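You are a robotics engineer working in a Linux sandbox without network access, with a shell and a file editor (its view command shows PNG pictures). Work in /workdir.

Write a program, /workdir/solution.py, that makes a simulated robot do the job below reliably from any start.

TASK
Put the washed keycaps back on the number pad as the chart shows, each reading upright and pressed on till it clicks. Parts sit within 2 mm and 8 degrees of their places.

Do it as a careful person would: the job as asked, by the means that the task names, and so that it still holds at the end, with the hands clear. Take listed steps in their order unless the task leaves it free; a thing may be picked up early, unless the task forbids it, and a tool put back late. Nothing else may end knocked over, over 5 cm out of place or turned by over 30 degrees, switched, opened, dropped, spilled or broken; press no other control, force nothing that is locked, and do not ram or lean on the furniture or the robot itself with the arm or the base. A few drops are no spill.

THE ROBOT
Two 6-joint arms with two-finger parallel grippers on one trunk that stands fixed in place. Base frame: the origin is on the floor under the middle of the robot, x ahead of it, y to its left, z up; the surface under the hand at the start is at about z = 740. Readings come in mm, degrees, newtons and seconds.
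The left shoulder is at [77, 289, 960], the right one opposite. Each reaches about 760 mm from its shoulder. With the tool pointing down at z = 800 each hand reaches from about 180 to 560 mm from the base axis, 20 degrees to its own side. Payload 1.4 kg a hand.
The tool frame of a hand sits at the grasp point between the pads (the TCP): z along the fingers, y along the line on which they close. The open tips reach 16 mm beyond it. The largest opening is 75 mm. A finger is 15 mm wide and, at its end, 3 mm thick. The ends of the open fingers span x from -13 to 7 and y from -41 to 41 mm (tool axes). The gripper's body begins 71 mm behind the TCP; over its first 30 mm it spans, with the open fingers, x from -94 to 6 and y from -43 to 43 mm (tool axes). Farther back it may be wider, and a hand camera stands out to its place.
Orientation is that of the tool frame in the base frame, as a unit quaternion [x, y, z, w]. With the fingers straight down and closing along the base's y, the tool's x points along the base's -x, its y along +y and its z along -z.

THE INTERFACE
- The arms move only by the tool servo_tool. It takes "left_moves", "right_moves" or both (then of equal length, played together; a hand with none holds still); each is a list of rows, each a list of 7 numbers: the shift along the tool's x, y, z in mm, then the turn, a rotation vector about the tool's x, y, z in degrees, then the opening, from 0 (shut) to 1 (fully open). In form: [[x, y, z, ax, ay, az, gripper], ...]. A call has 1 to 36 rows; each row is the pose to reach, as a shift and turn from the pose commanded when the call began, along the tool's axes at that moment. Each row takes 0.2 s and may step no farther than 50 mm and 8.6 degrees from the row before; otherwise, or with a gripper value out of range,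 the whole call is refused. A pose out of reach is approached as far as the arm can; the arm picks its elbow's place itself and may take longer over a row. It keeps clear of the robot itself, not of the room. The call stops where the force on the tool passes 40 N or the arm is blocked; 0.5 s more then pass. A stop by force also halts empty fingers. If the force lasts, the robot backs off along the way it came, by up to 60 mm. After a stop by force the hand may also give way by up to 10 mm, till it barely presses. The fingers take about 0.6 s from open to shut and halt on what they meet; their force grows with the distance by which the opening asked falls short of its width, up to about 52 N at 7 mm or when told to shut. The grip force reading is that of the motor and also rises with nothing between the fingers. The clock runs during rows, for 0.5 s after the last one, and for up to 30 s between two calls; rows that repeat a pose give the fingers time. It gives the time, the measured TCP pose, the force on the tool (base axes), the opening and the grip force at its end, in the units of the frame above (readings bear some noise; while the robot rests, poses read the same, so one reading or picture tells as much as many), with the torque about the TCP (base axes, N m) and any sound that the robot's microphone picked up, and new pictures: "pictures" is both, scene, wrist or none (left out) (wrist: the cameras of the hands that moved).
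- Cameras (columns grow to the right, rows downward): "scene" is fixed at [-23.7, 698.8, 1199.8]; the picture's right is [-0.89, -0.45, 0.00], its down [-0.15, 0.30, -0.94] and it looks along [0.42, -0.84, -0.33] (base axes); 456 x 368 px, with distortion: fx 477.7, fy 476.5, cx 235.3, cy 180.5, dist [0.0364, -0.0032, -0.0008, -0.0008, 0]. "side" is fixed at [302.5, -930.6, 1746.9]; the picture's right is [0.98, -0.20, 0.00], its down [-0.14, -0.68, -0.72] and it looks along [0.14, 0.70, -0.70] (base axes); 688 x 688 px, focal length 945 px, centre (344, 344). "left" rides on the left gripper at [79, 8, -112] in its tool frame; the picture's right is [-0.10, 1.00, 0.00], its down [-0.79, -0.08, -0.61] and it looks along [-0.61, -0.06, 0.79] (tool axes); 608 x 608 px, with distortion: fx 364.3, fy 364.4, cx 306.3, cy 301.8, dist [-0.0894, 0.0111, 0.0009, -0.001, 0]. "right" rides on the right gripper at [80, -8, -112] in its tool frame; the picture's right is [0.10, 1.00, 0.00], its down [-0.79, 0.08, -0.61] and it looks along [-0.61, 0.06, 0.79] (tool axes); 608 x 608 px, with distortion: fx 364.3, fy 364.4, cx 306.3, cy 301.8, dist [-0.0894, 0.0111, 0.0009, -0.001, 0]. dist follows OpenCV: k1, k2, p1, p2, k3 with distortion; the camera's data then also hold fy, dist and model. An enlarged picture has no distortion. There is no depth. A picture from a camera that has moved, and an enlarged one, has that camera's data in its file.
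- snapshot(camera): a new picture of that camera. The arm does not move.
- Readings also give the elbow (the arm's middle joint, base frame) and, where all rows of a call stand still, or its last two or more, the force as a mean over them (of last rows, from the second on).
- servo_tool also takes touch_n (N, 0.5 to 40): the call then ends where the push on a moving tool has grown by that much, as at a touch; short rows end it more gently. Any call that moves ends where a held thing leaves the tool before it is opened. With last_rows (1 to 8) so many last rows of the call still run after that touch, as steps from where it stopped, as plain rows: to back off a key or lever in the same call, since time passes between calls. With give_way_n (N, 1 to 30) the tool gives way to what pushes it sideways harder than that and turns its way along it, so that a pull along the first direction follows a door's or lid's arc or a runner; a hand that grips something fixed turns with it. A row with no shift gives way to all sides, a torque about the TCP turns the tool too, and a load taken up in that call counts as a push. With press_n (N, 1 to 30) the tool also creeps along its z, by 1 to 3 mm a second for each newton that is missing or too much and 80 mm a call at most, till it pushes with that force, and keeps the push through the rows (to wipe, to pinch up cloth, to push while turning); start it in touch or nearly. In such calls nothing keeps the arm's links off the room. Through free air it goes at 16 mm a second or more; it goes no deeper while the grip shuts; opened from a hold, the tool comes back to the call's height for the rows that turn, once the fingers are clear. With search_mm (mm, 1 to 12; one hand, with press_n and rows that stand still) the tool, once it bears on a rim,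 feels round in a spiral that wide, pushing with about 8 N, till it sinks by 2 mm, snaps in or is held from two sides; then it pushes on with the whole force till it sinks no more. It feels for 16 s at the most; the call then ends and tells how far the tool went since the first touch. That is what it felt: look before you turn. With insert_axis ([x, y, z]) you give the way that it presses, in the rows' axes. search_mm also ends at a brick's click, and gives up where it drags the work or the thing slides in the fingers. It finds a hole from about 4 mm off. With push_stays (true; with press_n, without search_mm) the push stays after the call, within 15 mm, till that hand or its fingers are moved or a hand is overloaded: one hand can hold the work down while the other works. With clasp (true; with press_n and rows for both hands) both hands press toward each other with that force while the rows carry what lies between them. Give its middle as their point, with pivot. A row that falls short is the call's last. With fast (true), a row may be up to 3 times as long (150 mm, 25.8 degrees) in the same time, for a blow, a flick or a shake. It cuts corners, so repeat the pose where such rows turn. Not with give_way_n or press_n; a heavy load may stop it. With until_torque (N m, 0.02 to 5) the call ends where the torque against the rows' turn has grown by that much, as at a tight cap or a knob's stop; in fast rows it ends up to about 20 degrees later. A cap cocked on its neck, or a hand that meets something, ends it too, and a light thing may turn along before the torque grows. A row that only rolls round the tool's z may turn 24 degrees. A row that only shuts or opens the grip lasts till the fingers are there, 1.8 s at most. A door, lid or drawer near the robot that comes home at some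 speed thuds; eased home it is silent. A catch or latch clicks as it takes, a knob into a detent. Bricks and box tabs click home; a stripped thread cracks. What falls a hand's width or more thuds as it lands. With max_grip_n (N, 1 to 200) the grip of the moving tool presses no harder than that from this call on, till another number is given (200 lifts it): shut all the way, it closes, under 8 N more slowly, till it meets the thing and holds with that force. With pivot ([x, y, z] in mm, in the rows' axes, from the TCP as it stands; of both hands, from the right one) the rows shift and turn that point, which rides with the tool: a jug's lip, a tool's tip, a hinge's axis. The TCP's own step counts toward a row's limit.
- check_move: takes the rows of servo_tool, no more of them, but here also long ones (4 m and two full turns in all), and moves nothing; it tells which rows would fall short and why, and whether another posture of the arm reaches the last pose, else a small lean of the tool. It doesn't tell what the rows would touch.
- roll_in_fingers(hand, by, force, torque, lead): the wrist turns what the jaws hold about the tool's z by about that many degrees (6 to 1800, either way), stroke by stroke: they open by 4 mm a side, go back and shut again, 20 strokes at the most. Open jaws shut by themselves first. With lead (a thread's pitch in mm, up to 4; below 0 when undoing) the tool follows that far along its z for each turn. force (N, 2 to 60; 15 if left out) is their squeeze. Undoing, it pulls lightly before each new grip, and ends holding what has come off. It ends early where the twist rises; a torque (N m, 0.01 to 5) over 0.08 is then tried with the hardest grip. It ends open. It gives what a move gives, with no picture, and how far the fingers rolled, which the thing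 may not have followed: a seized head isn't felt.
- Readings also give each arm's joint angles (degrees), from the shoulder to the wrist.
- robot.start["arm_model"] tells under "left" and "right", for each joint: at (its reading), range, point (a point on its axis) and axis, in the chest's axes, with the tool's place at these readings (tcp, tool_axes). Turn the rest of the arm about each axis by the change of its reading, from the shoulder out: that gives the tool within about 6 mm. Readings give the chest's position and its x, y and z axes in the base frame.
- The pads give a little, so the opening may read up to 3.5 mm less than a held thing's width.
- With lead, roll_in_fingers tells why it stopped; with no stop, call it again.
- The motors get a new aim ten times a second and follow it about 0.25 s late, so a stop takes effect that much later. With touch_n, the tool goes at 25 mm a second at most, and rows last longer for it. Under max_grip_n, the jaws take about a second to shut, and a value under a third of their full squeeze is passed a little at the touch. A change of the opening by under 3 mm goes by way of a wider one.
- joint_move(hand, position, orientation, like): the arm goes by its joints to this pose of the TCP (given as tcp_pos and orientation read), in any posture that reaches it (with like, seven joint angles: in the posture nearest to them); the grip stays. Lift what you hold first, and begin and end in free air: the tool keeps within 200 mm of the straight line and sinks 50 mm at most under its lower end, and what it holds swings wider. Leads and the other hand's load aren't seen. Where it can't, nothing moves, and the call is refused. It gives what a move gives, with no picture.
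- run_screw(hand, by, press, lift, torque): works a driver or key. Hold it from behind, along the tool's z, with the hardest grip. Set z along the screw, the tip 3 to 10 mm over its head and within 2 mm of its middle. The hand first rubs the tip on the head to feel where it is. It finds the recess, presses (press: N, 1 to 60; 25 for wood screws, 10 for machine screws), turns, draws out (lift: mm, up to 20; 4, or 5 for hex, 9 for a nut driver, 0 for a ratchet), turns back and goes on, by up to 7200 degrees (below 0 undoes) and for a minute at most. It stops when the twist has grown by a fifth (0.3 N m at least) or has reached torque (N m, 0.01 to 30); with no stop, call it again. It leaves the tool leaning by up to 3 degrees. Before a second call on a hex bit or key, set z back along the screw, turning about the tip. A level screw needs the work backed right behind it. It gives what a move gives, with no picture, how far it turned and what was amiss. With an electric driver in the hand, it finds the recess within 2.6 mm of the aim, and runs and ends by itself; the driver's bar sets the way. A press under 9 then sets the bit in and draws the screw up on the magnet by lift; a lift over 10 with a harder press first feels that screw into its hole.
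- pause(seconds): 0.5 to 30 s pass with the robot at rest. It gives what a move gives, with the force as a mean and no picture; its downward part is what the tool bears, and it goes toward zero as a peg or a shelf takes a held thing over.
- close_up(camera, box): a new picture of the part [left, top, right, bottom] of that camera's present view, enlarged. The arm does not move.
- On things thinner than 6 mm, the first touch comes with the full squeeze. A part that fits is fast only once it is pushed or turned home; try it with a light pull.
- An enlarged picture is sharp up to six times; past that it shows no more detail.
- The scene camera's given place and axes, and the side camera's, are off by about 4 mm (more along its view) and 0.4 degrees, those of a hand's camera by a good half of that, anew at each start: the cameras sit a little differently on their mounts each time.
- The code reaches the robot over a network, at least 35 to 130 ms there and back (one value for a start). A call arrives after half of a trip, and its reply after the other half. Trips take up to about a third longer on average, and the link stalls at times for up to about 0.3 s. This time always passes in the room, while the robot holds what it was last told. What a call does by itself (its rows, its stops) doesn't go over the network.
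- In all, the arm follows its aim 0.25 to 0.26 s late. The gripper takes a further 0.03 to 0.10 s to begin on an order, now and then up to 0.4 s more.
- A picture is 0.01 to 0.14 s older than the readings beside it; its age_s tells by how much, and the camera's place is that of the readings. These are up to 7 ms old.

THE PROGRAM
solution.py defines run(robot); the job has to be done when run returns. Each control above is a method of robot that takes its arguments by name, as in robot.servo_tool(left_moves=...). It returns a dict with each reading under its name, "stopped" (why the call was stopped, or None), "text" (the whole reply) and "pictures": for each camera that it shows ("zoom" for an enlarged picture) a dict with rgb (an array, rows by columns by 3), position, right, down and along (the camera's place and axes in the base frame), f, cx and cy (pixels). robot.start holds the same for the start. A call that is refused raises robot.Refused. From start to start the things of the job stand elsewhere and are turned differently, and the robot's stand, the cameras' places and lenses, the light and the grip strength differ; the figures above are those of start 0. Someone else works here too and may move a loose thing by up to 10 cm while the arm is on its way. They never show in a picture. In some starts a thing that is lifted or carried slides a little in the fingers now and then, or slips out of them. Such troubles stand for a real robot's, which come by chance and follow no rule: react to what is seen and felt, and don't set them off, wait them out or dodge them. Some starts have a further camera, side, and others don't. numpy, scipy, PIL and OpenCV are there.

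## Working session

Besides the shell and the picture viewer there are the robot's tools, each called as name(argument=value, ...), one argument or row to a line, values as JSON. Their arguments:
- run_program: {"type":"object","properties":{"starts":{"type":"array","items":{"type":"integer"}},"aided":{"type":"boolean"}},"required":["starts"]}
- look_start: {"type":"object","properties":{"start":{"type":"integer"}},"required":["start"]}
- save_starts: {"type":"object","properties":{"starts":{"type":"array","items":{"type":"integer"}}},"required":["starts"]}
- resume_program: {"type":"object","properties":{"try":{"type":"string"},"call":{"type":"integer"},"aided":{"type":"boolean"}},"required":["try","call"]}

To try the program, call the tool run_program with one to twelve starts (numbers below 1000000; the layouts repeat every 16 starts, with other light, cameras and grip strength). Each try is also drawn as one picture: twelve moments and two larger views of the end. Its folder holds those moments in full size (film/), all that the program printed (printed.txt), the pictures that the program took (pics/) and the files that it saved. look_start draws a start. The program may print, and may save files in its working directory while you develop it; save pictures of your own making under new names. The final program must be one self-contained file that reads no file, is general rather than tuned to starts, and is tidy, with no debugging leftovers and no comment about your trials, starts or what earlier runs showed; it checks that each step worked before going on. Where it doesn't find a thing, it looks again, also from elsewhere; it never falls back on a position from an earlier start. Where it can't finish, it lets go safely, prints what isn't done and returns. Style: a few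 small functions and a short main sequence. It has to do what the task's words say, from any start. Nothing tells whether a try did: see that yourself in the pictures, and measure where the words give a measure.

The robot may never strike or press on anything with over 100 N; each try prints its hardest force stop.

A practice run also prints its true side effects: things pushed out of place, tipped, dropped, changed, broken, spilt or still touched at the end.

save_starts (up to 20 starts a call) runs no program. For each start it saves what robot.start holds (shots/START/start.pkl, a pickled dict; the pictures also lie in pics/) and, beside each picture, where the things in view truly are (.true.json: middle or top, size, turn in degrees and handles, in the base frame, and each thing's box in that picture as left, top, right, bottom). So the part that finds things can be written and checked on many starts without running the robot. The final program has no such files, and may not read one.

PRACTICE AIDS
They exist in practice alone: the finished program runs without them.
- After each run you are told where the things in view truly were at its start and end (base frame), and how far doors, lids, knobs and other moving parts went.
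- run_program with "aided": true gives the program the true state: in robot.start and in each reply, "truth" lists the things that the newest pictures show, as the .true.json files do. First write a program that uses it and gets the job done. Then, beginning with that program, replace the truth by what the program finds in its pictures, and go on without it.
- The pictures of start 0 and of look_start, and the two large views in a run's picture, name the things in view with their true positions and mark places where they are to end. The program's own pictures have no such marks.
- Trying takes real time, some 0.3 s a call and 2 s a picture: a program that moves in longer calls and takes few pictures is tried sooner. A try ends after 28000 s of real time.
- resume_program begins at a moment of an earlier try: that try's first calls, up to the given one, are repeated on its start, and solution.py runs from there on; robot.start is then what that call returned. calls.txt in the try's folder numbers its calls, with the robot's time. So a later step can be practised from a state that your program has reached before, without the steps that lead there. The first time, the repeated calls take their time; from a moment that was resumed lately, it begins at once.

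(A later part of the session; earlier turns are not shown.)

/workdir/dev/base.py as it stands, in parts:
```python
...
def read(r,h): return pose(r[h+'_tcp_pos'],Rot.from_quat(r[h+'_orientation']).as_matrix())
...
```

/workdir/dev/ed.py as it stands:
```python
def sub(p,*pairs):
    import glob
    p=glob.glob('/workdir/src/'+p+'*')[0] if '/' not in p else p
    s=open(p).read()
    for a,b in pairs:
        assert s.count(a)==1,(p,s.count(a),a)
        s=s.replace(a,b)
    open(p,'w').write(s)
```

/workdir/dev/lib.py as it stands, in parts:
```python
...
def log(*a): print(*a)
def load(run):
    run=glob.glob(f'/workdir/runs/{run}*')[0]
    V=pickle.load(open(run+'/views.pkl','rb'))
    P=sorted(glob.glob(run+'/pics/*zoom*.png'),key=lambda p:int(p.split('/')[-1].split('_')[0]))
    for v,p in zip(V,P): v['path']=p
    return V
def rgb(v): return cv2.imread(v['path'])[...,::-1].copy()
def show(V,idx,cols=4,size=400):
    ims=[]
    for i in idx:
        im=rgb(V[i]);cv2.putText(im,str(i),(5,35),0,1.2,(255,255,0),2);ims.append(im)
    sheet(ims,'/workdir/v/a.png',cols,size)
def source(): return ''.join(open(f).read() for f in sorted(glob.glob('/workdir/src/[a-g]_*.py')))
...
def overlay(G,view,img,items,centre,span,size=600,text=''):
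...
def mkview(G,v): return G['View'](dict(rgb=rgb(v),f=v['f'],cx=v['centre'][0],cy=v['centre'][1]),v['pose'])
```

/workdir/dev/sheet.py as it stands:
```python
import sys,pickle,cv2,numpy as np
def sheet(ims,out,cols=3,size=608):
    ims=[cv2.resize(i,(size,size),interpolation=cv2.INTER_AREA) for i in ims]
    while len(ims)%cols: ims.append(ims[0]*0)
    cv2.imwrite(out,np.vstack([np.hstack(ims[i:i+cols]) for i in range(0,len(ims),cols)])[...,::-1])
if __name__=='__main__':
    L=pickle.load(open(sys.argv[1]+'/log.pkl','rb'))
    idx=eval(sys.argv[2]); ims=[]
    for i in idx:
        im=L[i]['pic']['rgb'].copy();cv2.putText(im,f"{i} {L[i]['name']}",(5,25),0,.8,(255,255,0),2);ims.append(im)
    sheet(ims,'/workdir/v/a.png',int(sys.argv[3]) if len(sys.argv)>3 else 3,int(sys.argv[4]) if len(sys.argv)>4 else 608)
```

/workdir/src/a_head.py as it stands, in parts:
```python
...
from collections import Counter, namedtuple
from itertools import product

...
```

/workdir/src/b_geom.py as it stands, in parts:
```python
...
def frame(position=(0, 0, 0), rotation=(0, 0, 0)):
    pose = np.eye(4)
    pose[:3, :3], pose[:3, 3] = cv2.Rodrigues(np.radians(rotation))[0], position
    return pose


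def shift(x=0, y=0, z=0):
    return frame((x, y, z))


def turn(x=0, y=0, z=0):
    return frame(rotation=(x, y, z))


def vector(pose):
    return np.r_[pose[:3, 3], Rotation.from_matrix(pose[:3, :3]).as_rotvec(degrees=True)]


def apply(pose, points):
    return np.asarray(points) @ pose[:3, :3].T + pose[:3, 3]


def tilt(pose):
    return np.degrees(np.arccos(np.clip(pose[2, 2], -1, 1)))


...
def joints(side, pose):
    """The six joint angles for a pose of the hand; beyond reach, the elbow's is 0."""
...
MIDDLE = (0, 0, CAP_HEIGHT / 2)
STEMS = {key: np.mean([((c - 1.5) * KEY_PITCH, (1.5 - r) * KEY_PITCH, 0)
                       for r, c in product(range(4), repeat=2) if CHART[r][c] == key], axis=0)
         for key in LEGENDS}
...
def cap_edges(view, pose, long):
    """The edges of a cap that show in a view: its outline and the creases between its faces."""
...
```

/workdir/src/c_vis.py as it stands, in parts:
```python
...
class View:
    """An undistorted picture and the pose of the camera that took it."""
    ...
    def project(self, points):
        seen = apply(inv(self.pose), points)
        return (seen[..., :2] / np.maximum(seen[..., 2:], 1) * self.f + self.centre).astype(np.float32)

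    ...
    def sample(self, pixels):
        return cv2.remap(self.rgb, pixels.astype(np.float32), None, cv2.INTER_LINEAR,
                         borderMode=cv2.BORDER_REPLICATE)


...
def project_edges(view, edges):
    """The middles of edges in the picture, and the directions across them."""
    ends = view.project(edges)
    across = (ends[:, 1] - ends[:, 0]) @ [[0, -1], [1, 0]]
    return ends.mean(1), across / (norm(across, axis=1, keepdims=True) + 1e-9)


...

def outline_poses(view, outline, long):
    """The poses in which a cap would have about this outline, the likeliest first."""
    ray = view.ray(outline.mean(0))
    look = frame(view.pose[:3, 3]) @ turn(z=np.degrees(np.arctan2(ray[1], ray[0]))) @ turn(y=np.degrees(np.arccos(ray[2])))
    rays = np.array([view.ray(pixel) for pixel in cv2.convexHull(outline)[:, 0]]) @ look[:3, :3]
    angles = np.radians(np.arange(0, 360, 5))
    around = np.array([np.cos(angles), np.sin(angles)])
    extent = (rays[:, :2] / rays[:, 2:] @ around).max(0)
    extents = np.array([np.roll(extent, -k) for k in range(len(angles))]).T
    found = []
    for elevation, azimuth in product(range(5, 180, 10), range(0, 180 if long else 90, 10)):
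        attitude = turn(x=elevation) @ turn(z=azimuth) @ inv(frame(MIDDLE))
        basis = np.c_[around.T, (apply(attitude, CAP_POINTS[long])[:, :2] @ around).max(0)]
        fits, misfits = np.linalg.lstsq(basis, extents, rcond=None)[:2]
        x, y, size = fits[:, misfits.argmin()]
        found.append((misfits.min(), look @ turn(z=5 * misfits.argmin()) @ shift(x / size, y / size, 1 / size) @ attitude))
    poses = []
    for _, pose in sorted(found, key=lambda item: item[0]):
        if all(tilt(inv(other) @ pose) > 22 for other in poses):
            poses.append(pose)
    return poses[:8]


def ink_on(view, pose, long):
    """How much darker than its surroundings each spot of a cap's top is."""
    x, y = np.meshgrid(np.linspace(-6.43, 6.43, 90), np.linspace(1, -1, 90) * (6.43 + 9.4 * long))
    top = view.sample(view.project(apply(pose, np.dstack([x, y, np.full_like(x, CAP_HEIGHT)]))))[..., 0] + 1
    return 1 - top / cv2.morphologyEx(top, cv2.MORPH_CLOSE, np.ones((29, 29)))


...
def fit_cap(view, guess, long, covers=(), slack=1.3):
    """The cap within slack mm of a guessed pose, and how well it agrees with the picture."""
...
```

```bash
cd /workdir/dev; sed -n '333,343p;545,558p;585,601p' ../runs/011_start8/log.txt | cut -c1-140; grep -h 'press' ../runs/011_start{5,7,14}/log.txt | awk '{$1="";$2="";print}' | paste - - - - | head -30; python -c "
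from lib import *
B=load('011_start8'); show(B,[169,170,171,259,260,282,285,287],4,400)
"
```

```text
[168/388]   miss [ 3.53 -0.38 -0.62] [ 0.18 -0.51 -0.2 ] 1.3 -2.6
[169/390]   pad 252 0.71 [ 516.98  -31.96  771.25    0.39   -0.05 -136.52]
[169/390]   miss [ 3.48 -0.35 -0.54] [ 0.18 -0.52 -0.02] 0.1 -2.6
[169/391]   end [ 3.23 -1.44 -1.75] 7.1
[170/394]   cap 5 1.22 [-0.27 -0.38  0.84] [ 0.07 -0.37 -2.78]
[170/396]   press 10 [ 6.22  4.4  -1.15] 4.1
[170/397]   press 15 [ 7.71  5.64 -3.43] 8.9
[170/398]   press 20 [ 7.38  5.97 -4.62] 15.5
[170/399]   press 25 [ 6.9   6.43 -5.79] 21.7
[170/400]   press 30 [ 6.4   6.69 -8.18] 28.0
[170/401] SEATED 5
[258/646]   pad 218 0.83 [ 518.75  -33.15  771.58    0.24    0.13 -136.79]
[258/646]   miss [ 1.17 -0.48  0.06] [-0.18 -0.25  0.07] 0.6 -2.6
[259/648]   pad 215 0.84 [ 517.96  -32.14  771.79    0.23   -0.02 -136.64]
[259/648]   miss [0.1  0.69 1.26] [ 0.09  0.01 -0.06] 0.2 -2.6
[259/649]   end [-1.19  0.65 -0.64] -0.4
[260/652]   cap 1 1.22 [ 0.41 -0.91  0.35] [-0.   -0.26 -0.29]
[260/654]   press 10 [ 1.72  0.89 -3.23] 7.5
[260/655]   press 15 [ 9.19  5.78 -5.52] 3.7
[260/656]   press 20 [11.67  7.65 -9.5 ] 3.9
[260/657]   press 25 [ 12.62   8.99 -12.18] 5.7
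[260/658]   press 30 [ 14.77  10.53 -15.97] 5.1
[260/659]   press 35 [ 16.38  11.93 -19.15] 5.4
[260/660]   press 40 [ 19.56  14.23 -23.02] 4.1
[260/661] NOT SEATED 1
[281/710]   cap 2 1.19 [0.21 0.17 0.  ] [ 0.89 -0.18 -0.28]
[281/710]   held [ 5.23 -0.1   6.45]
[282/712]   cap 2 1.13 [ 0.18 -0.04 -0.17] [-0.52  0.02  0.16]
[282/712]   pad 264 0.81 [ 517.3   -32.3   771.41    0.32    0.18 -136.42]
[282/712]   miss [-0.33 -1.05 18.09] [ 0.34 -0.35 -0.15] 0.8 -2.6
[283/714]   cap 2 1.22 [-0.23 -0.36  0.24] [ 0.22  0.14 -0.36]
[283/714]   pad 258 0.77 [ 518.04  -33.53  771.65    0.22    0.27 -136.51]
[283/714]   miss [-0.53 -1.77  9.13] [ 0.19  0.04 -0.03] 0.8 -2.6
[284/716]   pad 255 0.75 [ 517.43  -33.48  770.35   -0.      0.33 -136.53]
[284/716]   miss [-0.52 -0.24  8.08] [-0.03 -0.04  0.2 ] 3.5 -2.6
[285/718]   pad 240 0.78 [ 517.14  -33.77  769.36   -0.06    0.23 -136.59]
[285/718]   miss [-0.09 -0.25  5.47] [-0.22  0.34  0.18] 6.3 -2.6
[286/720]   pad 259 0.71 [ 516.84  -31.59  769.94    0.09    0.21 -136.41]
[286/720]   miss [ 6.23 -0.19 -2.24] [-0.4  -1.36  0.  ] 6.0 -2.6
[286/720]   end [ 6.23 -0.19 -2.24] 6.0
[287/723]   cap None 0.2 [ 0.69 -2.9  -1.95] [-1.37  1.43  1.39]
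[287/723] NOT SEATED 2
  10 [-0.04 -0.53 -2.65] 10.0	  10 [-0.77 -0.25 -2.59] 10.3	  10 [ 0.29 0.57 -2.43] 13.7	  10 [ 0.36 0.32 -3. ] 9.5
  10 [ 0.08 0.44 -2.61] 11.1	  10 [-1.93 -0.87 -3.31] 14.8	  10 [-1.23 -1.32 -3.12] 11.3	  10 [-0.44 -2.12 -2.65] 10.4
  10 [-1.25 0.07 -2.85] 17.3	  10 [-0.43 -1.53 -2.61] 12.6	  10 [-1.25 0.62 -2.21] 14.7	  10 [-1.63 0.24 -3.02] 11.2
  10 [-0.32 -1.8 -2.94] 14.3	  10 [-1.88 0.93 -2.83] 15.1	  10 [ 0.6 -1.54 -3.44] 9.2	  10 [-0.95 -0.19 -2.85] 10.9
  10 [ 0.43 1.11 -1.09] 10.6	  10 [-0.09 0.38 -3.25] 12.4	  10 [-0.03 1.12 -2.8 ] 11.3	  10 [ 0.55 -1.55 -3.15] 12.8
  10 [-0.31 -1.4 -3.29] 11.0	  10 [ 0.82 -0.1 -3.19] 14.3	  10 [-0.13 -0.23 -2.49] 12.0	  10 [-0.56 0.91 -3.16] 10.4
  10 [-0.64 0.03 -3.16] 13.3	  10 [-0.28 -1.63 -2.77] 12.3	  10 [-1.59 1.17 -3.38] 13.0	  10 [-0.56 -0.29 -3.11] 11.3
  10 [ 0.18 -1.44 -2.78] 11.7	  10 [ 0.24 -0.57 -2.28] 9.5	  10 [-1.15 0.34 -2.85] 10.6	  10 [-0.46 0.21 -2.96] 10.6
  10 [-1.67 -0.43 -3.04] 12.0	  10 [ 0.76 -0.05 -2.74] 12.9	  10 [-0.58 1.29 -1.28] 17.0	  10 [-0.16 -1.06 -3.04] 15.0
  10 [-0.46 -0.17 -2.59] 11.0	  10 [ 0.53 -0.98 -2.75] 12.2	  10 [-0.22 -0.65 -3.18] 14.6	  10 [ 0.01 -2.49 -3.16] 15.2
  10 [-1.12 -1.27 -2.68] 14.6	  10 [ 0.64 -0.42 -2.28] 18.2		
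```

View /workdir/v/a.png

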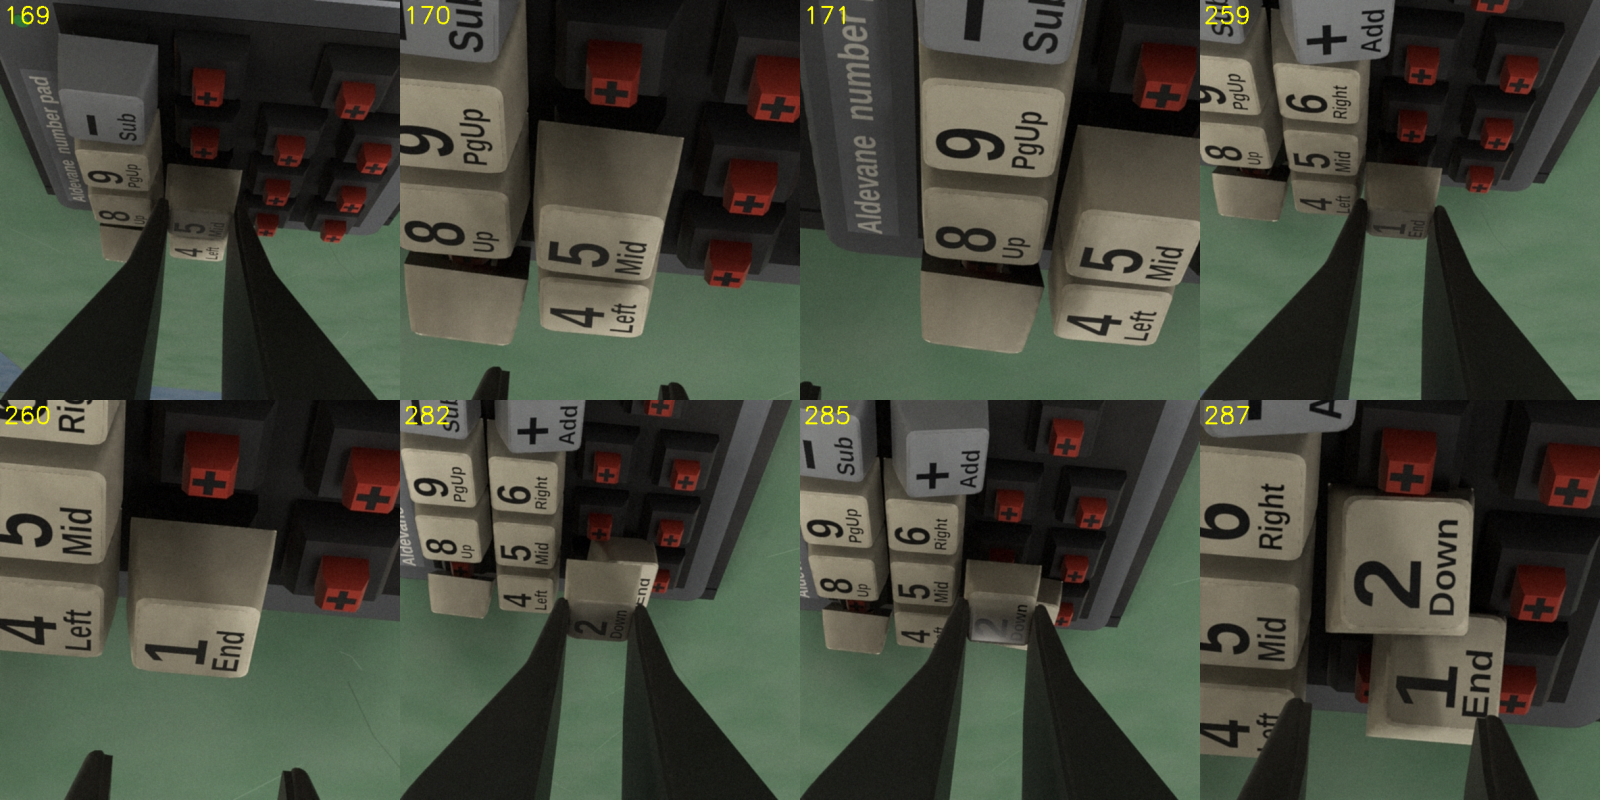

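```bash
cd /workdir/dev; cat > m3.py <<'E'
from lib import *
exec(source())
M=pickle.load(open(f'/workdir/runs/011_start8/moves.pkl','rb'))
for m in M:
    if 388<=m['call']<=398 or 650<=m['call']<=656: print(m['call'],m['n'],m['width'],m['push'],m['before'][:3,3],(m['goal']-m['before'])[:3,3],(m['after']-m['goal'])[:3,3],vector(inv(m['goal'])@m['after'])[3:],m['q'])
print()
for run in ('011_start8','011_start7','011_start14'):
  M=pickle.load(open(f'/workdir/runs/{run}/moves.pkl','rb'))
  for a,m in zip(M,M[1:]):
    if m['opening']==3 and a['opening']==3 and (m['goal']-m['before'])[2,3]<-10:
        g=m['goal']; az=np.arctan2(g[1,3]-300*m['side'],g[0,3]-60); R=turn(z=np.degrees(az))[:3,:3]
        lean=np.degrees(np.arcsin((g[:3,2]@R)[:2]))
        if norm(lean)>9: print(run,m['call'],'lean',lean.round(),'err',(m['after']-g)[:3,3]@R,m['push'],'elbow',joints(m['side'],g)[2].round(),joints(m['side'],m['after'])-joints(m['side'],g))
E
python m3.py
```

```text
389 3 15.5 0.1 [529.15  -8.45 782.18] [1.31 1.06 1.25] [-0.82 -1.55 -0.95] [ 0.21  0.49 -0.09] [31.2, 48.7, 0.0, 82.4, 14.3, 85.1, -12.7]
391 4 15.5 7.1 [529.65  -8.94 782.48] [ 1.31  1.04 -1.99] [-1.91 -0.16  0.83] [-0.04  0.27  0.19] [31.2, 48.7, 0.0, 82.9, 13.5, 84.8, -12.4]
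392 2 19.5 1.9 [529.05  -8.06 781.32] [ 0. -0.  0.] [ 0.68  0.77 -0.33] [-0.47 -0.47 -0.04] [31.0, 48.7, 0.0, 83.3, 12.8, 84.3, -12.5]
393 6 19.5 -0.5 [529.73  -7.29 780.99] [-0.07 -0.04 22.03] [6.52 4.34 0.46] [ 0.42 -1.74 -0.17] [31.1, 46.8, 0.0, 82.0, 14.2, 84.3, -12.5]
395 6 4.0 0.2 [536.18  -2.99 803.48] [-5.51 -5.69 -9.9 ] [ 0.29 -1.02  0.87] [ 0.34  0.13 -0.09] [30.2, 46.4, 0.0, 84.8, 12.1, 82.7, -12.3]
396 9 4.0 4.1 [530.96  -9.7  794.45] [ -0.24   1.05 -16.89] [5.94 4.54 9.11] [-0.13 -1.74 -0.3 ] [30.1, 47.8, 0.0, 85.2, 8.6, 81.9, -12.3]
397 5 4.0 8.9 [536.65  -4.11 786.67] [ 0.02  0.01 -5.01] [1.39 1.27 2.82] [ 0.08 -0.61 -0.11] [30.2, 48.2, 0.0, 85.4, 7.6, 81.8, -12.3]
398 5 4.0 15.5 [538.06  -2.83 784.48] [ 0.02  0.01 -5.01] [-0.35  0.31  3.8 ] [-0.14  0.06  0.05] [30.1, 48.3, 0.0, 85.5, 7.3, 81.6, -12.3]
650 2 20.6 0.4 [532.08  18.46 784.54] [0. 0. 0.] [-1.37  0.79 -0.29] [-0.42 -0.09  0.23] [32.8, 54.0, 0.0, 70.8, 23.0, 82.9, -12.5]
651 6 20.6 -0.7 [530.71  19.26 784.26] [-0.07 -0.05 22.02] [ 0.53 -0.3  -1.02] [ 0.25 -0.01 -0.07] [32.8, 52.2, 0.0, 69.3, 26.3, 83.1, -12.5]
653 5 4.0 0.0 [531.16  18.91 805.26] [  0.24  -0.22 -11.97] [ 0.14 -1.02  1.08] [ 0.11 -0.09  0.08] [32.8, 52.9, 0.0, 70.7, 24.1, 83.3, -12.5]
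654 9 4.0 7.5 [531.54  17.67 794.37] [ -0.08   1.05 -17.1 ] [1.64 0.92 6.86] [ 0.09 -0.48 -0.12] [32.9, 54.0, 0.0, 71.3, 22.0, 83.3, -12.6]
655 4 4.2 3.7 [533.09  19.64 784.13] [ 0.02  0.01 -5.01] [7.17 5.08 3.03] [ 0.35 -2.06 -0.1 ] [32.8, 54.6, 0.0, 71.6, 18.9, 83.1, -12.6]
656 5 4.0 3.9 [540.28  24.73 782.16] [ 0.02  0.01 -5.01] [2.36 1.93 1.17] [ 0.11 -0.98 -0.17] [32.9, 55.0, 0.0, 72.3, 16.9, 83.0, -12.5]

011_start8 253 lean [31.  9.] err [ 1.4  -0.6   7.69] 10.2 elbow 61.0 [-0.13 -0.54 -0.8   1.19  0.19  0.08]
011_start8 281 lean [21.  6.] err [-1.35 -1.16  6.43] 12.1 elbow 48.0 [-0.07 -0.6  -0.43  1.28 -0.16 -0.01]
011_start8 317 lean [31.  9.] err [0.87 0.47 8.52] 13.4 elbow 76.0 [ 0.02 -0.89 -0.54  1.28  0.09  0.01]
011_start8 345 lean [32.  7.] err [0.91 0.38 7.05] 10.7 elbow 56.0 [ 0.09 -0.68 -0.29  0.7  -0.16 -0.01]
011_start8 396 lean [36.  7.] err [7.43 0.73 9.11] 4.1 elbow 72.0 [-0.07 -0.47 -0.54 -0.67  0.54 -0.12]
011_start8 405 lean [36.  8.] err [0.   0.66 7.13] 11.9 elbow 70.0 [ 0.15 -0.74 -0.52  1.37 -0.25 -0.05]
011_start8 413 lean [37.  6.] err [-0.92  0.4   7.4 ] 10.8 elbow 65.0 [ 0.02 -1.12  0.38  0.54  0.06 -0.04]
011_start8 421 lean [36.  8.] err [0.35 0.74 7.37] 11.5 elbow 76.0 [ 0.13 -1.02  0.17  0.44 -0.15  0.06]
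011_start8 429 lean [36.  9.] err [-0.16  0.33  6.99] 15.0 elbow 82.0 [-0.13 -0.93 -0.1   0.89  0.43  0.21]
011_start8 509 lean [17.  4.] err [ 0.03 -0.56  6.92] 8.3 elbow 39.0 [-0.07 -0.52 -0.58  1.05  0.01  0.1 ]
011_start8 514 lean [17.  5.] err [-0.26  0.16  6.4 ] 8.3 elbow 36.0 [ 0.01 -0.54 -0.41  0.92 -0.01  0.15]
011_start8 523 lean [18.  4.] err [-1.38 -0.43  6.64] 10.3 elbow 27.0 [ 0.01 -0.64 -0.27  1.05 -0.19  0.09]
011_start8 654 lean [32.  6.] err [ 1.87 -0.16  6.86] 7.5 elbow 58.0 [-0.02 -0.62 -0.28  0.4   0.03 -0.07]
011_start8 993 lean [26.  4.] err [-0.55  0.66  7.15] 13.7 elbow 54.0 [ 0.06 -0.7  -0.4   1.17  0.01  0.  ]
011_start8 1019 lean [17.  3.] err [-0.17 -0.03  6.67] 12.2 elbow 43.0 [ 0.03 -0.13 -1.34  1.77 -0.08 -0.12]
011_start8 1047 lean [23. -4.] err [-0.3  -0.09  7.28] 15.0 elbow 54.0 [-0.03 -0.73 -0.36  1.09  0.05  0.06]
011_start8 1082 lean [29.  5.] err [0.28 0.26 7.9 ] 13.5 elbow 68.0 [ 0.   -0.74 -0.62  1.38  0.08  0.  ]
011_start8 1089 lean [29.  7.] err [-3.53  2.21  8.78] 17.7 elbow 65.0 [ 0.02 -1.08 -0.41  2.18  0.56  0.27]
011_start8 1097 lean [28.  5.] err [ 1.97 -0.13  8.18] 10.7 elbow 74.0 [-0.14 -0.74 -0.62  1.01  0.39 -0.12]
011_start8 1105 lean [29.  5.] err [-0.72 -0.31  7.91] 12.5 elbow 61.0 [ 0.05 -0.95 -0.15  1.07 -0.26  0.09]
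011_start8 1113 lean [28.  6.] err [ 0.28 -0.05  8.11] 12.9 elbow 57.0 [-0.01 -0.93 -0.09  0.74 -0.06  0.32]
011_start8 1326 lean [27. -5.] err [-1.11 -0.29  8.06] 17.0 elbow 63.0 [-0.05 -0.87 -0.43  1.52  0.13 -0.27]
011_start8 1333 lean [27. -4.] err [-0.66  0.15  8.33] 15.1 elbow 65.0 [ 0.08 -0.64 -1.01  2.08 -0.15 -0.13]
011_start8 1340 lean [27. -6.] err [-0.92 -0.58  8.46] 13.0 elbow 43.0 [ 0.07 -0.44 -1.25  2.13 -0.42  0.14]
011_start7 357 lean [ 6. 19.] err [0.88 0.88 8.89] 10.6 elbow 66.0 [-0.31 -0.85 -0.01  0.68  1.31  0.07]
011_start7 385 lean [ 8. -5.] err [0.12 0.37 6.74] 12.4 elbow 47.0 [-0.01 -0.77 -0.11  0.67  0.13  0.09]
011_start7 409 lean [ 8. -5.] err [0.49 1.02 7.2 ] 11.3 elbow 52.0 [ 0.05 -0.73 -0.33  0.82  0.21 -0.15]
011_start7 496 lean [ 6. 13.] err [ 0.69 -0.48  6.78] 14.3 elbow 65.0 [ 0.05 -0.92  0.03  0.46 -0.26 -0.01]
011_start7 554 lean [19. 17.] err [-1.12  0.25  6.79] 10.4 elbow 40.0 [ 0.04 -0.45 -0.77  1.46 -0.09  0.21]
011_start7 729 lean [ 8. -6.] err [-0.62  0.04  6.9 ] 11.3 elbow 63.0 [ 0.14 -0.72 -0.36  1.13 -0.3  -0.19]
011_start14 344 lean [14.  9.] err [0.49 0.48 7.29] 12.9 elbow 49.0 [-0.01 -0.61 -0.54  0.95  0.11  0.38]
011_start14 373 lean [18. 23.] err [0.18 1.41 8.84] 17.0 elbow 85.0 [-0.04 -1.15 -0.18  1.    0.47  0.51]
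011_start14 395 lean [8. 8.] err [-0.72 -0.81  7.07] 15.0 elbow 73.0 [ 0.   -1.18  0.37  0.44 -0.27  0.17]
011_start14 549 lean [9. 8.] err [-0.62 -0.34  6.88] 14.6 elbow 72.0 [-0.01 -0.88 -0.13  0.91 -0.13  0.28]
011_start14 665 lean [ 19. -11.] err [ 0.24 -0.68  7.84] 18.2 elbow 92.0 [ 0.04 -1.09 -0.24  1.07 -0.22 -0.41]
```

```bash
cd /workdir; grep -h -r 'joints allow' runs/*/printed.txt runs/*/log.txt 2>/dev/null | cut -c1-400 | sort | uniq -c | sort -rn | head -8; sed -n '390,398p' runs/011_start8/calls.txt; cd dev; cat > m4.py <<'E'
from lib import *
exec(source())
# command model: rows are applied to the commanded pose
for run in ('011_start8',):
  M=pickle.load(open(f'/workdir/runs/{run}/moves.pkl','rb'))
  cmd={}
  for m in M:
    c=cmd.get(m['side'],m['before'])
    c=cmd[m['side']]=c@inv(m['before'])@m['goal']
    if m['call']<60 or 370<m['call']<402: print(m['call'],m['side'],m['n'],(m['after']-c)[:3,3],vector(inv(c)@m['after'])[3:],(m['after']-m['goal'])[:3,3])
    if m['call']==368: cmd[m['side']]=m['after']
E
python m4.py
```

```text
      1 right joints allow a turn about the tool's z of: [120.0, -120.0]
390 613.6 s close_up
391 615.1 s servo_tool
392 616.3 s servo_tool
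393 618.2 s servo_tool
394 618.3 s close_up
395 620.3 s servo_tool
396 622.7 s servo_tool
397 624.4 s servo_tool
398 626.0 s servo_tool
1 -1 15 [-0.96 -0.96 -1.1 ] [ 0.23  0.23 -0.  ] [-0.96 -0.96 -1.1 ]
2 1 22 [-0.19  0.65 -0.64] [0.04 0.13 0.12] [-0.19  0.65 -0.64]
4 1 11 [-0.78  0.14 -1.6 ] [-0.31  0.3   0.22] [-0.74 -0.27 -0.83]
6 1 4 [-0.33 -1.09 -2.21] [-0.26  0.27  0.14] [ 0.36 -1.23 -1.01]
8 1 4 [-2.08  0.35  0.5 ] [ 0.    0.21 -0.04] [-1.75  1.46  2.9 ]
10 1 12 [-0.97 -0.53 -2.63] [-0.09  0.11  0.15] [ 0.73 -0.77 -3.59]
12 1 12 [-0.57  0.41 -0.2 ] [-0.11  0.18 -0.33] [0.38 0.91 2.4 ]
14 1 12 [-1.35  0.8  -1.54] [0.26 0.35 0.35] [-0.8   0.65 -1.37]
16 1 12 [-0.79 -0.01  0.21] [0.15 0.1  0.25] [ 0.86 -0.65  2.01]
18 1 8 [-0.62  0.03 -1.66] [-0.09  0.36 -0.15] [ 0.05  0.07 -1.83]
20 1 22 [ 0.17  0.51 -0.37] [-0.35  0.11 -0.17] [ 1.66  1.26 -0.9 ]
21 -1 17 [ 0.44 -1.38  1.39] [-0.17 -0.12  0.23] [ 1.8  -0.02  4.2 ]
23 -1 4 [ 0.45 -0.52  0.11] [-0.19 -0.05 -0.12] [-0.01  0.63 -1.33]
25 -1 5 [ 0.54 -0.55  0.01] [ 0.16  0.31 -0.16] [-0.02 -0.02  0.07]
27 -1 11 [0.56 0.91 1.57] [ 0.22 -0.14 -0.11] [0.11 0.51 2.61]
29 -1 12 [-0.   -0.29 -0.04] [-0.05  0.02 -0.22] [-0.7  -1.11 -1.53]
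31 -1 12 [-0.43 -0.09 -0.26] [0.14 0.08 0.31] [-0.59  0.28 -0.24]
33 -1 12 [0.19 0.28 1.45] [ 0.45 -0.17  0.17] [0.58 0.68 1.81]
35 -1 8 [-0.03  0.9   0.66] [-0.01 -0.2  -0.2 ] [-0.27  0.55 -0.73]
37 -1 5 [-1.04  0.98 -0.42] [-0.22  0.33 -0.14] [-0.91  0.25 -1.02]
50 -1 9 [-2.74  0.29  0.01] [-0.05  0.13 -0.05] [-1.51 -0.91  0.91]
52 -1 10 [1.1  0.14 1.24] [ 0.22 -0.09 -0.25] [ 3.82 -0.17  1.25]
54 -1 11 [ 0.37  0.44 -0.64] [-0.27  0.08 -0.49] [-0.41  0.71 -0.71]
56 -1 6 [ 0.85 -2.3  -1.89] [-0.04  0.   -0.11] [-0.26 -2.73 -1.09]
372 -1 3 [ 0.35 -0.25  0.31] [ 0.26 -0.1  -0.08] [0.16 0.67 0.07]
374 -1 3 [ 0.66 -0.52  0.29] [ 0.25 -0.07 -0.06] [ 0.31 -0.27 -0.02]
376 -1 2 [ 0.46 -0.82 -0.11] [ 0.25 -0.07 -0.06] [-0.2 -0.3 -0.4]
377 -1 5 [ 0.21 -0.22 -1.89] [ 0.21  0.03 -0.05] [-0.18  0.55 -1.78]
379 -1 11 [ 1.41 -0.7  -0.24] [ 0.45  0.05 -0.09] [ 1.27 -0.32  1.17]
381 -1 7 [-1.04 -0.81 -1.36] [-0.08  0.45 -0.31] [-2.5  -0.05 -1.11]
383 -1 4 [-2.71 -1.68  0.79] [-0.49  0.72 -0.21] [-1.65 -0.84  2.17]
385 -1 4 [-4.58 -3.08 -0.46] [-0.2   1.04  0.06] [-1.82 -1.39 -1.24]
387 -1 3 [-5.61 -4.   -2.36] [0.04 1.45 0.14] [-1.04 -0.93 -1.87]
389 -1 3 [-6.4  -5.53 -3.35] [0.24 1.93 0.05] [-0.82 -1.55 -0.95]
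391 -1 4 [-8.34 -5.75 -2.58] [0.21 2.2  0.24] [-1.91 -0.16  0.83]
392 -1 2 [-7.66 -4.98 -2.91] [-0.26  1.73  0.21] [ 0.68  0.77 -0.33]
393 -1 6 [-0.57 -0.26 -2.44] [ 0.16 -0.01  0.04] [6.52 4.34 0.46]
395 -1 6 [-0.28 -1.28 -1.57] [ 0.5   0.13 -0.05] [ 0.29 -1.02  0.87]
396 -1 9 [5.72 3.15 7.53] [ 0.37 -1.61 -0.36] [5.94 4.54 9.11]
397 -1 5 [ 7.25  4.48 10.34] [ 0.45 -2.22 -0.47] [1.39 1.27 2.82]
398 -1 5 [ 7.07  4.89 14.14] [ 0.31 -2.16 -0.42] [-0.35  0.31  3.8 ]
399 -1 4 [ 6.71  5.41 18.01] [-0.03 -2.56 -0.35] [-0.52  0.42  3.88]
400 -1 5 [ 6.39  5.79 20.59] [-0.34 -2.43 -0.36] [-0.5   0.23  2.58]
401 -1 7 [-0.71  0.07 -0.97] [-0.08  0.02 -0.1 ] [ -5.77  -4.35 -21.6 ]
```

```bash
cd /workdir; cp -r src src_011; cd dev; python - <<'E'
from ed import sub
import re
s=open('../src/c_vis.py').read()
a=s.index('def outline_poses'); b=s.index('def ink_on')
s=s[:a]+'''@cache
def sketches(long):
    """A cap drawn from all sides: its attitude, and the direction, row and column of each edge."""
    view, drawn = View(dict(rgb=np.zeros((1, 1, 3)), f=200, cx=25.5, cy=25.5), np.eye(4)), []
    for elevation, spin in product(range(6, 180, 12), range(0, 360, 10)):
        count = int(np.ceil(7 * (1 + long) * np.sin(np.radians(elevation))))
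        for azimuth in np.arange(count) * 90 * (1 + long) / count:
            attitude = turn(z=spin) @ turn(x=elevation) @ turn(z=azimuth) @ inv(frame(MIDDLE))
            pose = shift(z=200) @ attitude
            middles, across = project_edges(view, apply(pose, cap_edges(view, pose, long)[::2]))
            directions = np.round(np.arctan2(across[:, 1], across[:, 0]) * 18 / np.pi) % 18
            drawn.append((attitude, tuple(np.int32([directions, middles[:, 1], middles[:, 0]]))))
    return drawn


def edge_maps(patch):
    """For 18 directions and each mm of a patch with 4 pixels a mm, how clear an edge lies near."""
    patch = cv2.GaussianBlur(np.log(cv2.morphologyEx(patch, cv2.MORPH_CLOSE, np.ones((7, 7))) + 40), (0, 0), 1)
    down, right = np.gradient(patch, axis=(0, 1))
    steepness, maps = norm(np.dstack([down, right]), axis=2) + 1e-6, []
    for direction in np.radians(np.arange(0, 180, 10)):
        agreement = norm(right * np.cos(direction) + down * np.sin(direction), axis=2) / steepness
        clarity = cv2.GaussianBlur(agreement ** 16 * np.tanh(steepness / 0.04), (0, 0), 1)
        maps.append(cv2.GaussianBlur(cv2.dilate(clarity, np.ones((5, 5))), (0, 0), 1.5)[::4, ::4])
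    return np.float32(maps)


def likely_poses(view, near, long):
    """The poses round a point in which a cap's edges would best match those in the picture."""
    ray, distance = view.ray(view.project(near)), norm(near - view.pose[:3, 3])
    facing = (frame(near) @ turn(z=np.degrees(np.arctan2(ray[1], ray[0]))) @ turn(y=np.degrees(np.arccos(ray[2]))))
    x, y = np.meshgrid(*[np.arange(-40, 40.25, 0.25)] * 2)
    maps = edge_maps(view.sample(view.project(apply(facing, np.dstack([x, y, 0 * x])))))
    windows, found = np.lib.stride_tricks.sliding_window_view(maps, (31, 31), axis=(1, 2)), []
    for attitude, edges in sketches(long):
        _, score, _, (column, row) = cv2.minMaxLoc(windows[edges].mean(0))
        found.append((score, column - 15, row - 15, attitude))
    found.sort(key=lambda item: -item[0])
    return [(score, facing @ shift(x, y) @ attitude) for score, x, y, attitude in found[:NTOP]]


'''+s[b:]
open('../src/c_vis.py','w').write(s)
sub('a_',('from itertools','from functools import cache\nfrom itertools'))
E
cat > t9.py <<'E'
from lib import *
import time
exec(source()); G=globals(); NTOP=60
ims=[]
cases=[('14',197,'3'),('14',250,'3'),('7',121,'9'),('7',153,'9'),('8',171,'7'),('8',287,'2'),('8',310,'1'),('8',310,'+'),('8',285,'+'),('8',433,'3'),('8',227,'+'),('8',522,'0')]
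for r,i,key in cases:
    v=load('011_start'+r)[i]; view=mkview(G,v); near=apply(v['pad'],STEMS[key]+(0,0,4))
    t=time.time(); P=likely_poses(view,near,False); t1=time.time()
    F=[fit_cap(view,p,False) for s,p in P]
    k=max(range(len(F)),key=lambda k:F[k][1]*(F[k][0].key not in v['seated'])); c,s=F[k]
    print(r,i,key,k,round(P[0][0],2),round(P[k][0],2),c.key,round(s,2),c.middle-near,round(tilt(c.pose)),round(t1-t,1),round(time.time()-t1,1))
    ims.append(overlay(G,view,rgb(v),[(apply(p,cap_edges(view,p,False)),col) for p,col in ((P[0][1],(0,255,0)),(c.pose,(255,0,255)))],near,60,450,f'{r} {i} {s:.2f}'))
sheet(ims,'../v/a.png',4,450)
E
python t9.py
```

```text
14 197 3 41 0.91 0.67 3 1.23 [-6.44 -0.03 -1.59] 42 1.5 0.7
14 250 3 2 0.84 0.83 None 0.88 [-6.93  0.86 -2.17] 43 0.2 0.7
7 121 9 16 0.65 0.59 None 0.63 [10.18  1.31 -2.59] 55 0.2 0.6
7 153 9 2 0.7 0.67 None 0.73 [11.81 -0.65 -2.68] 54 0.2 0.6
8 171 7 14 0.86 0.71 8 1.09 [-13.48 -14.33  -1.7 ] 0 0.2 0.6
8 287 2 1 0.77 0.76 2 1.04 [-5.27 -4.52 -1.44] 42 0.2 0.6
8 310 1 26 0.77 0.64 None 0.59 [-10.78   0.57  -0.43] 56 0.2 0.7
8 310 + 12 0.73 0.66 + 1.15 [-3.    2.71  1.53] 13 0.2 0.6
8 285 + 51 0.72 0.58 + 1.26 [-3.09  1.41 -0.89] 14 0.2 0.5
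8 433 3 30 0.76 0.58 3 0.85 [-1.27 -0.38  2.5 ] 28 0.2 0.6
8 227 + 34 0.67 0.57 + 1.0 [-5.42  4.59  0.92] 14 0.2 0.7
8 522 0 10 0.74 0.65 0 1.22 [ 0.93 -1.14 -0.29] 2 0.2 0.6
```

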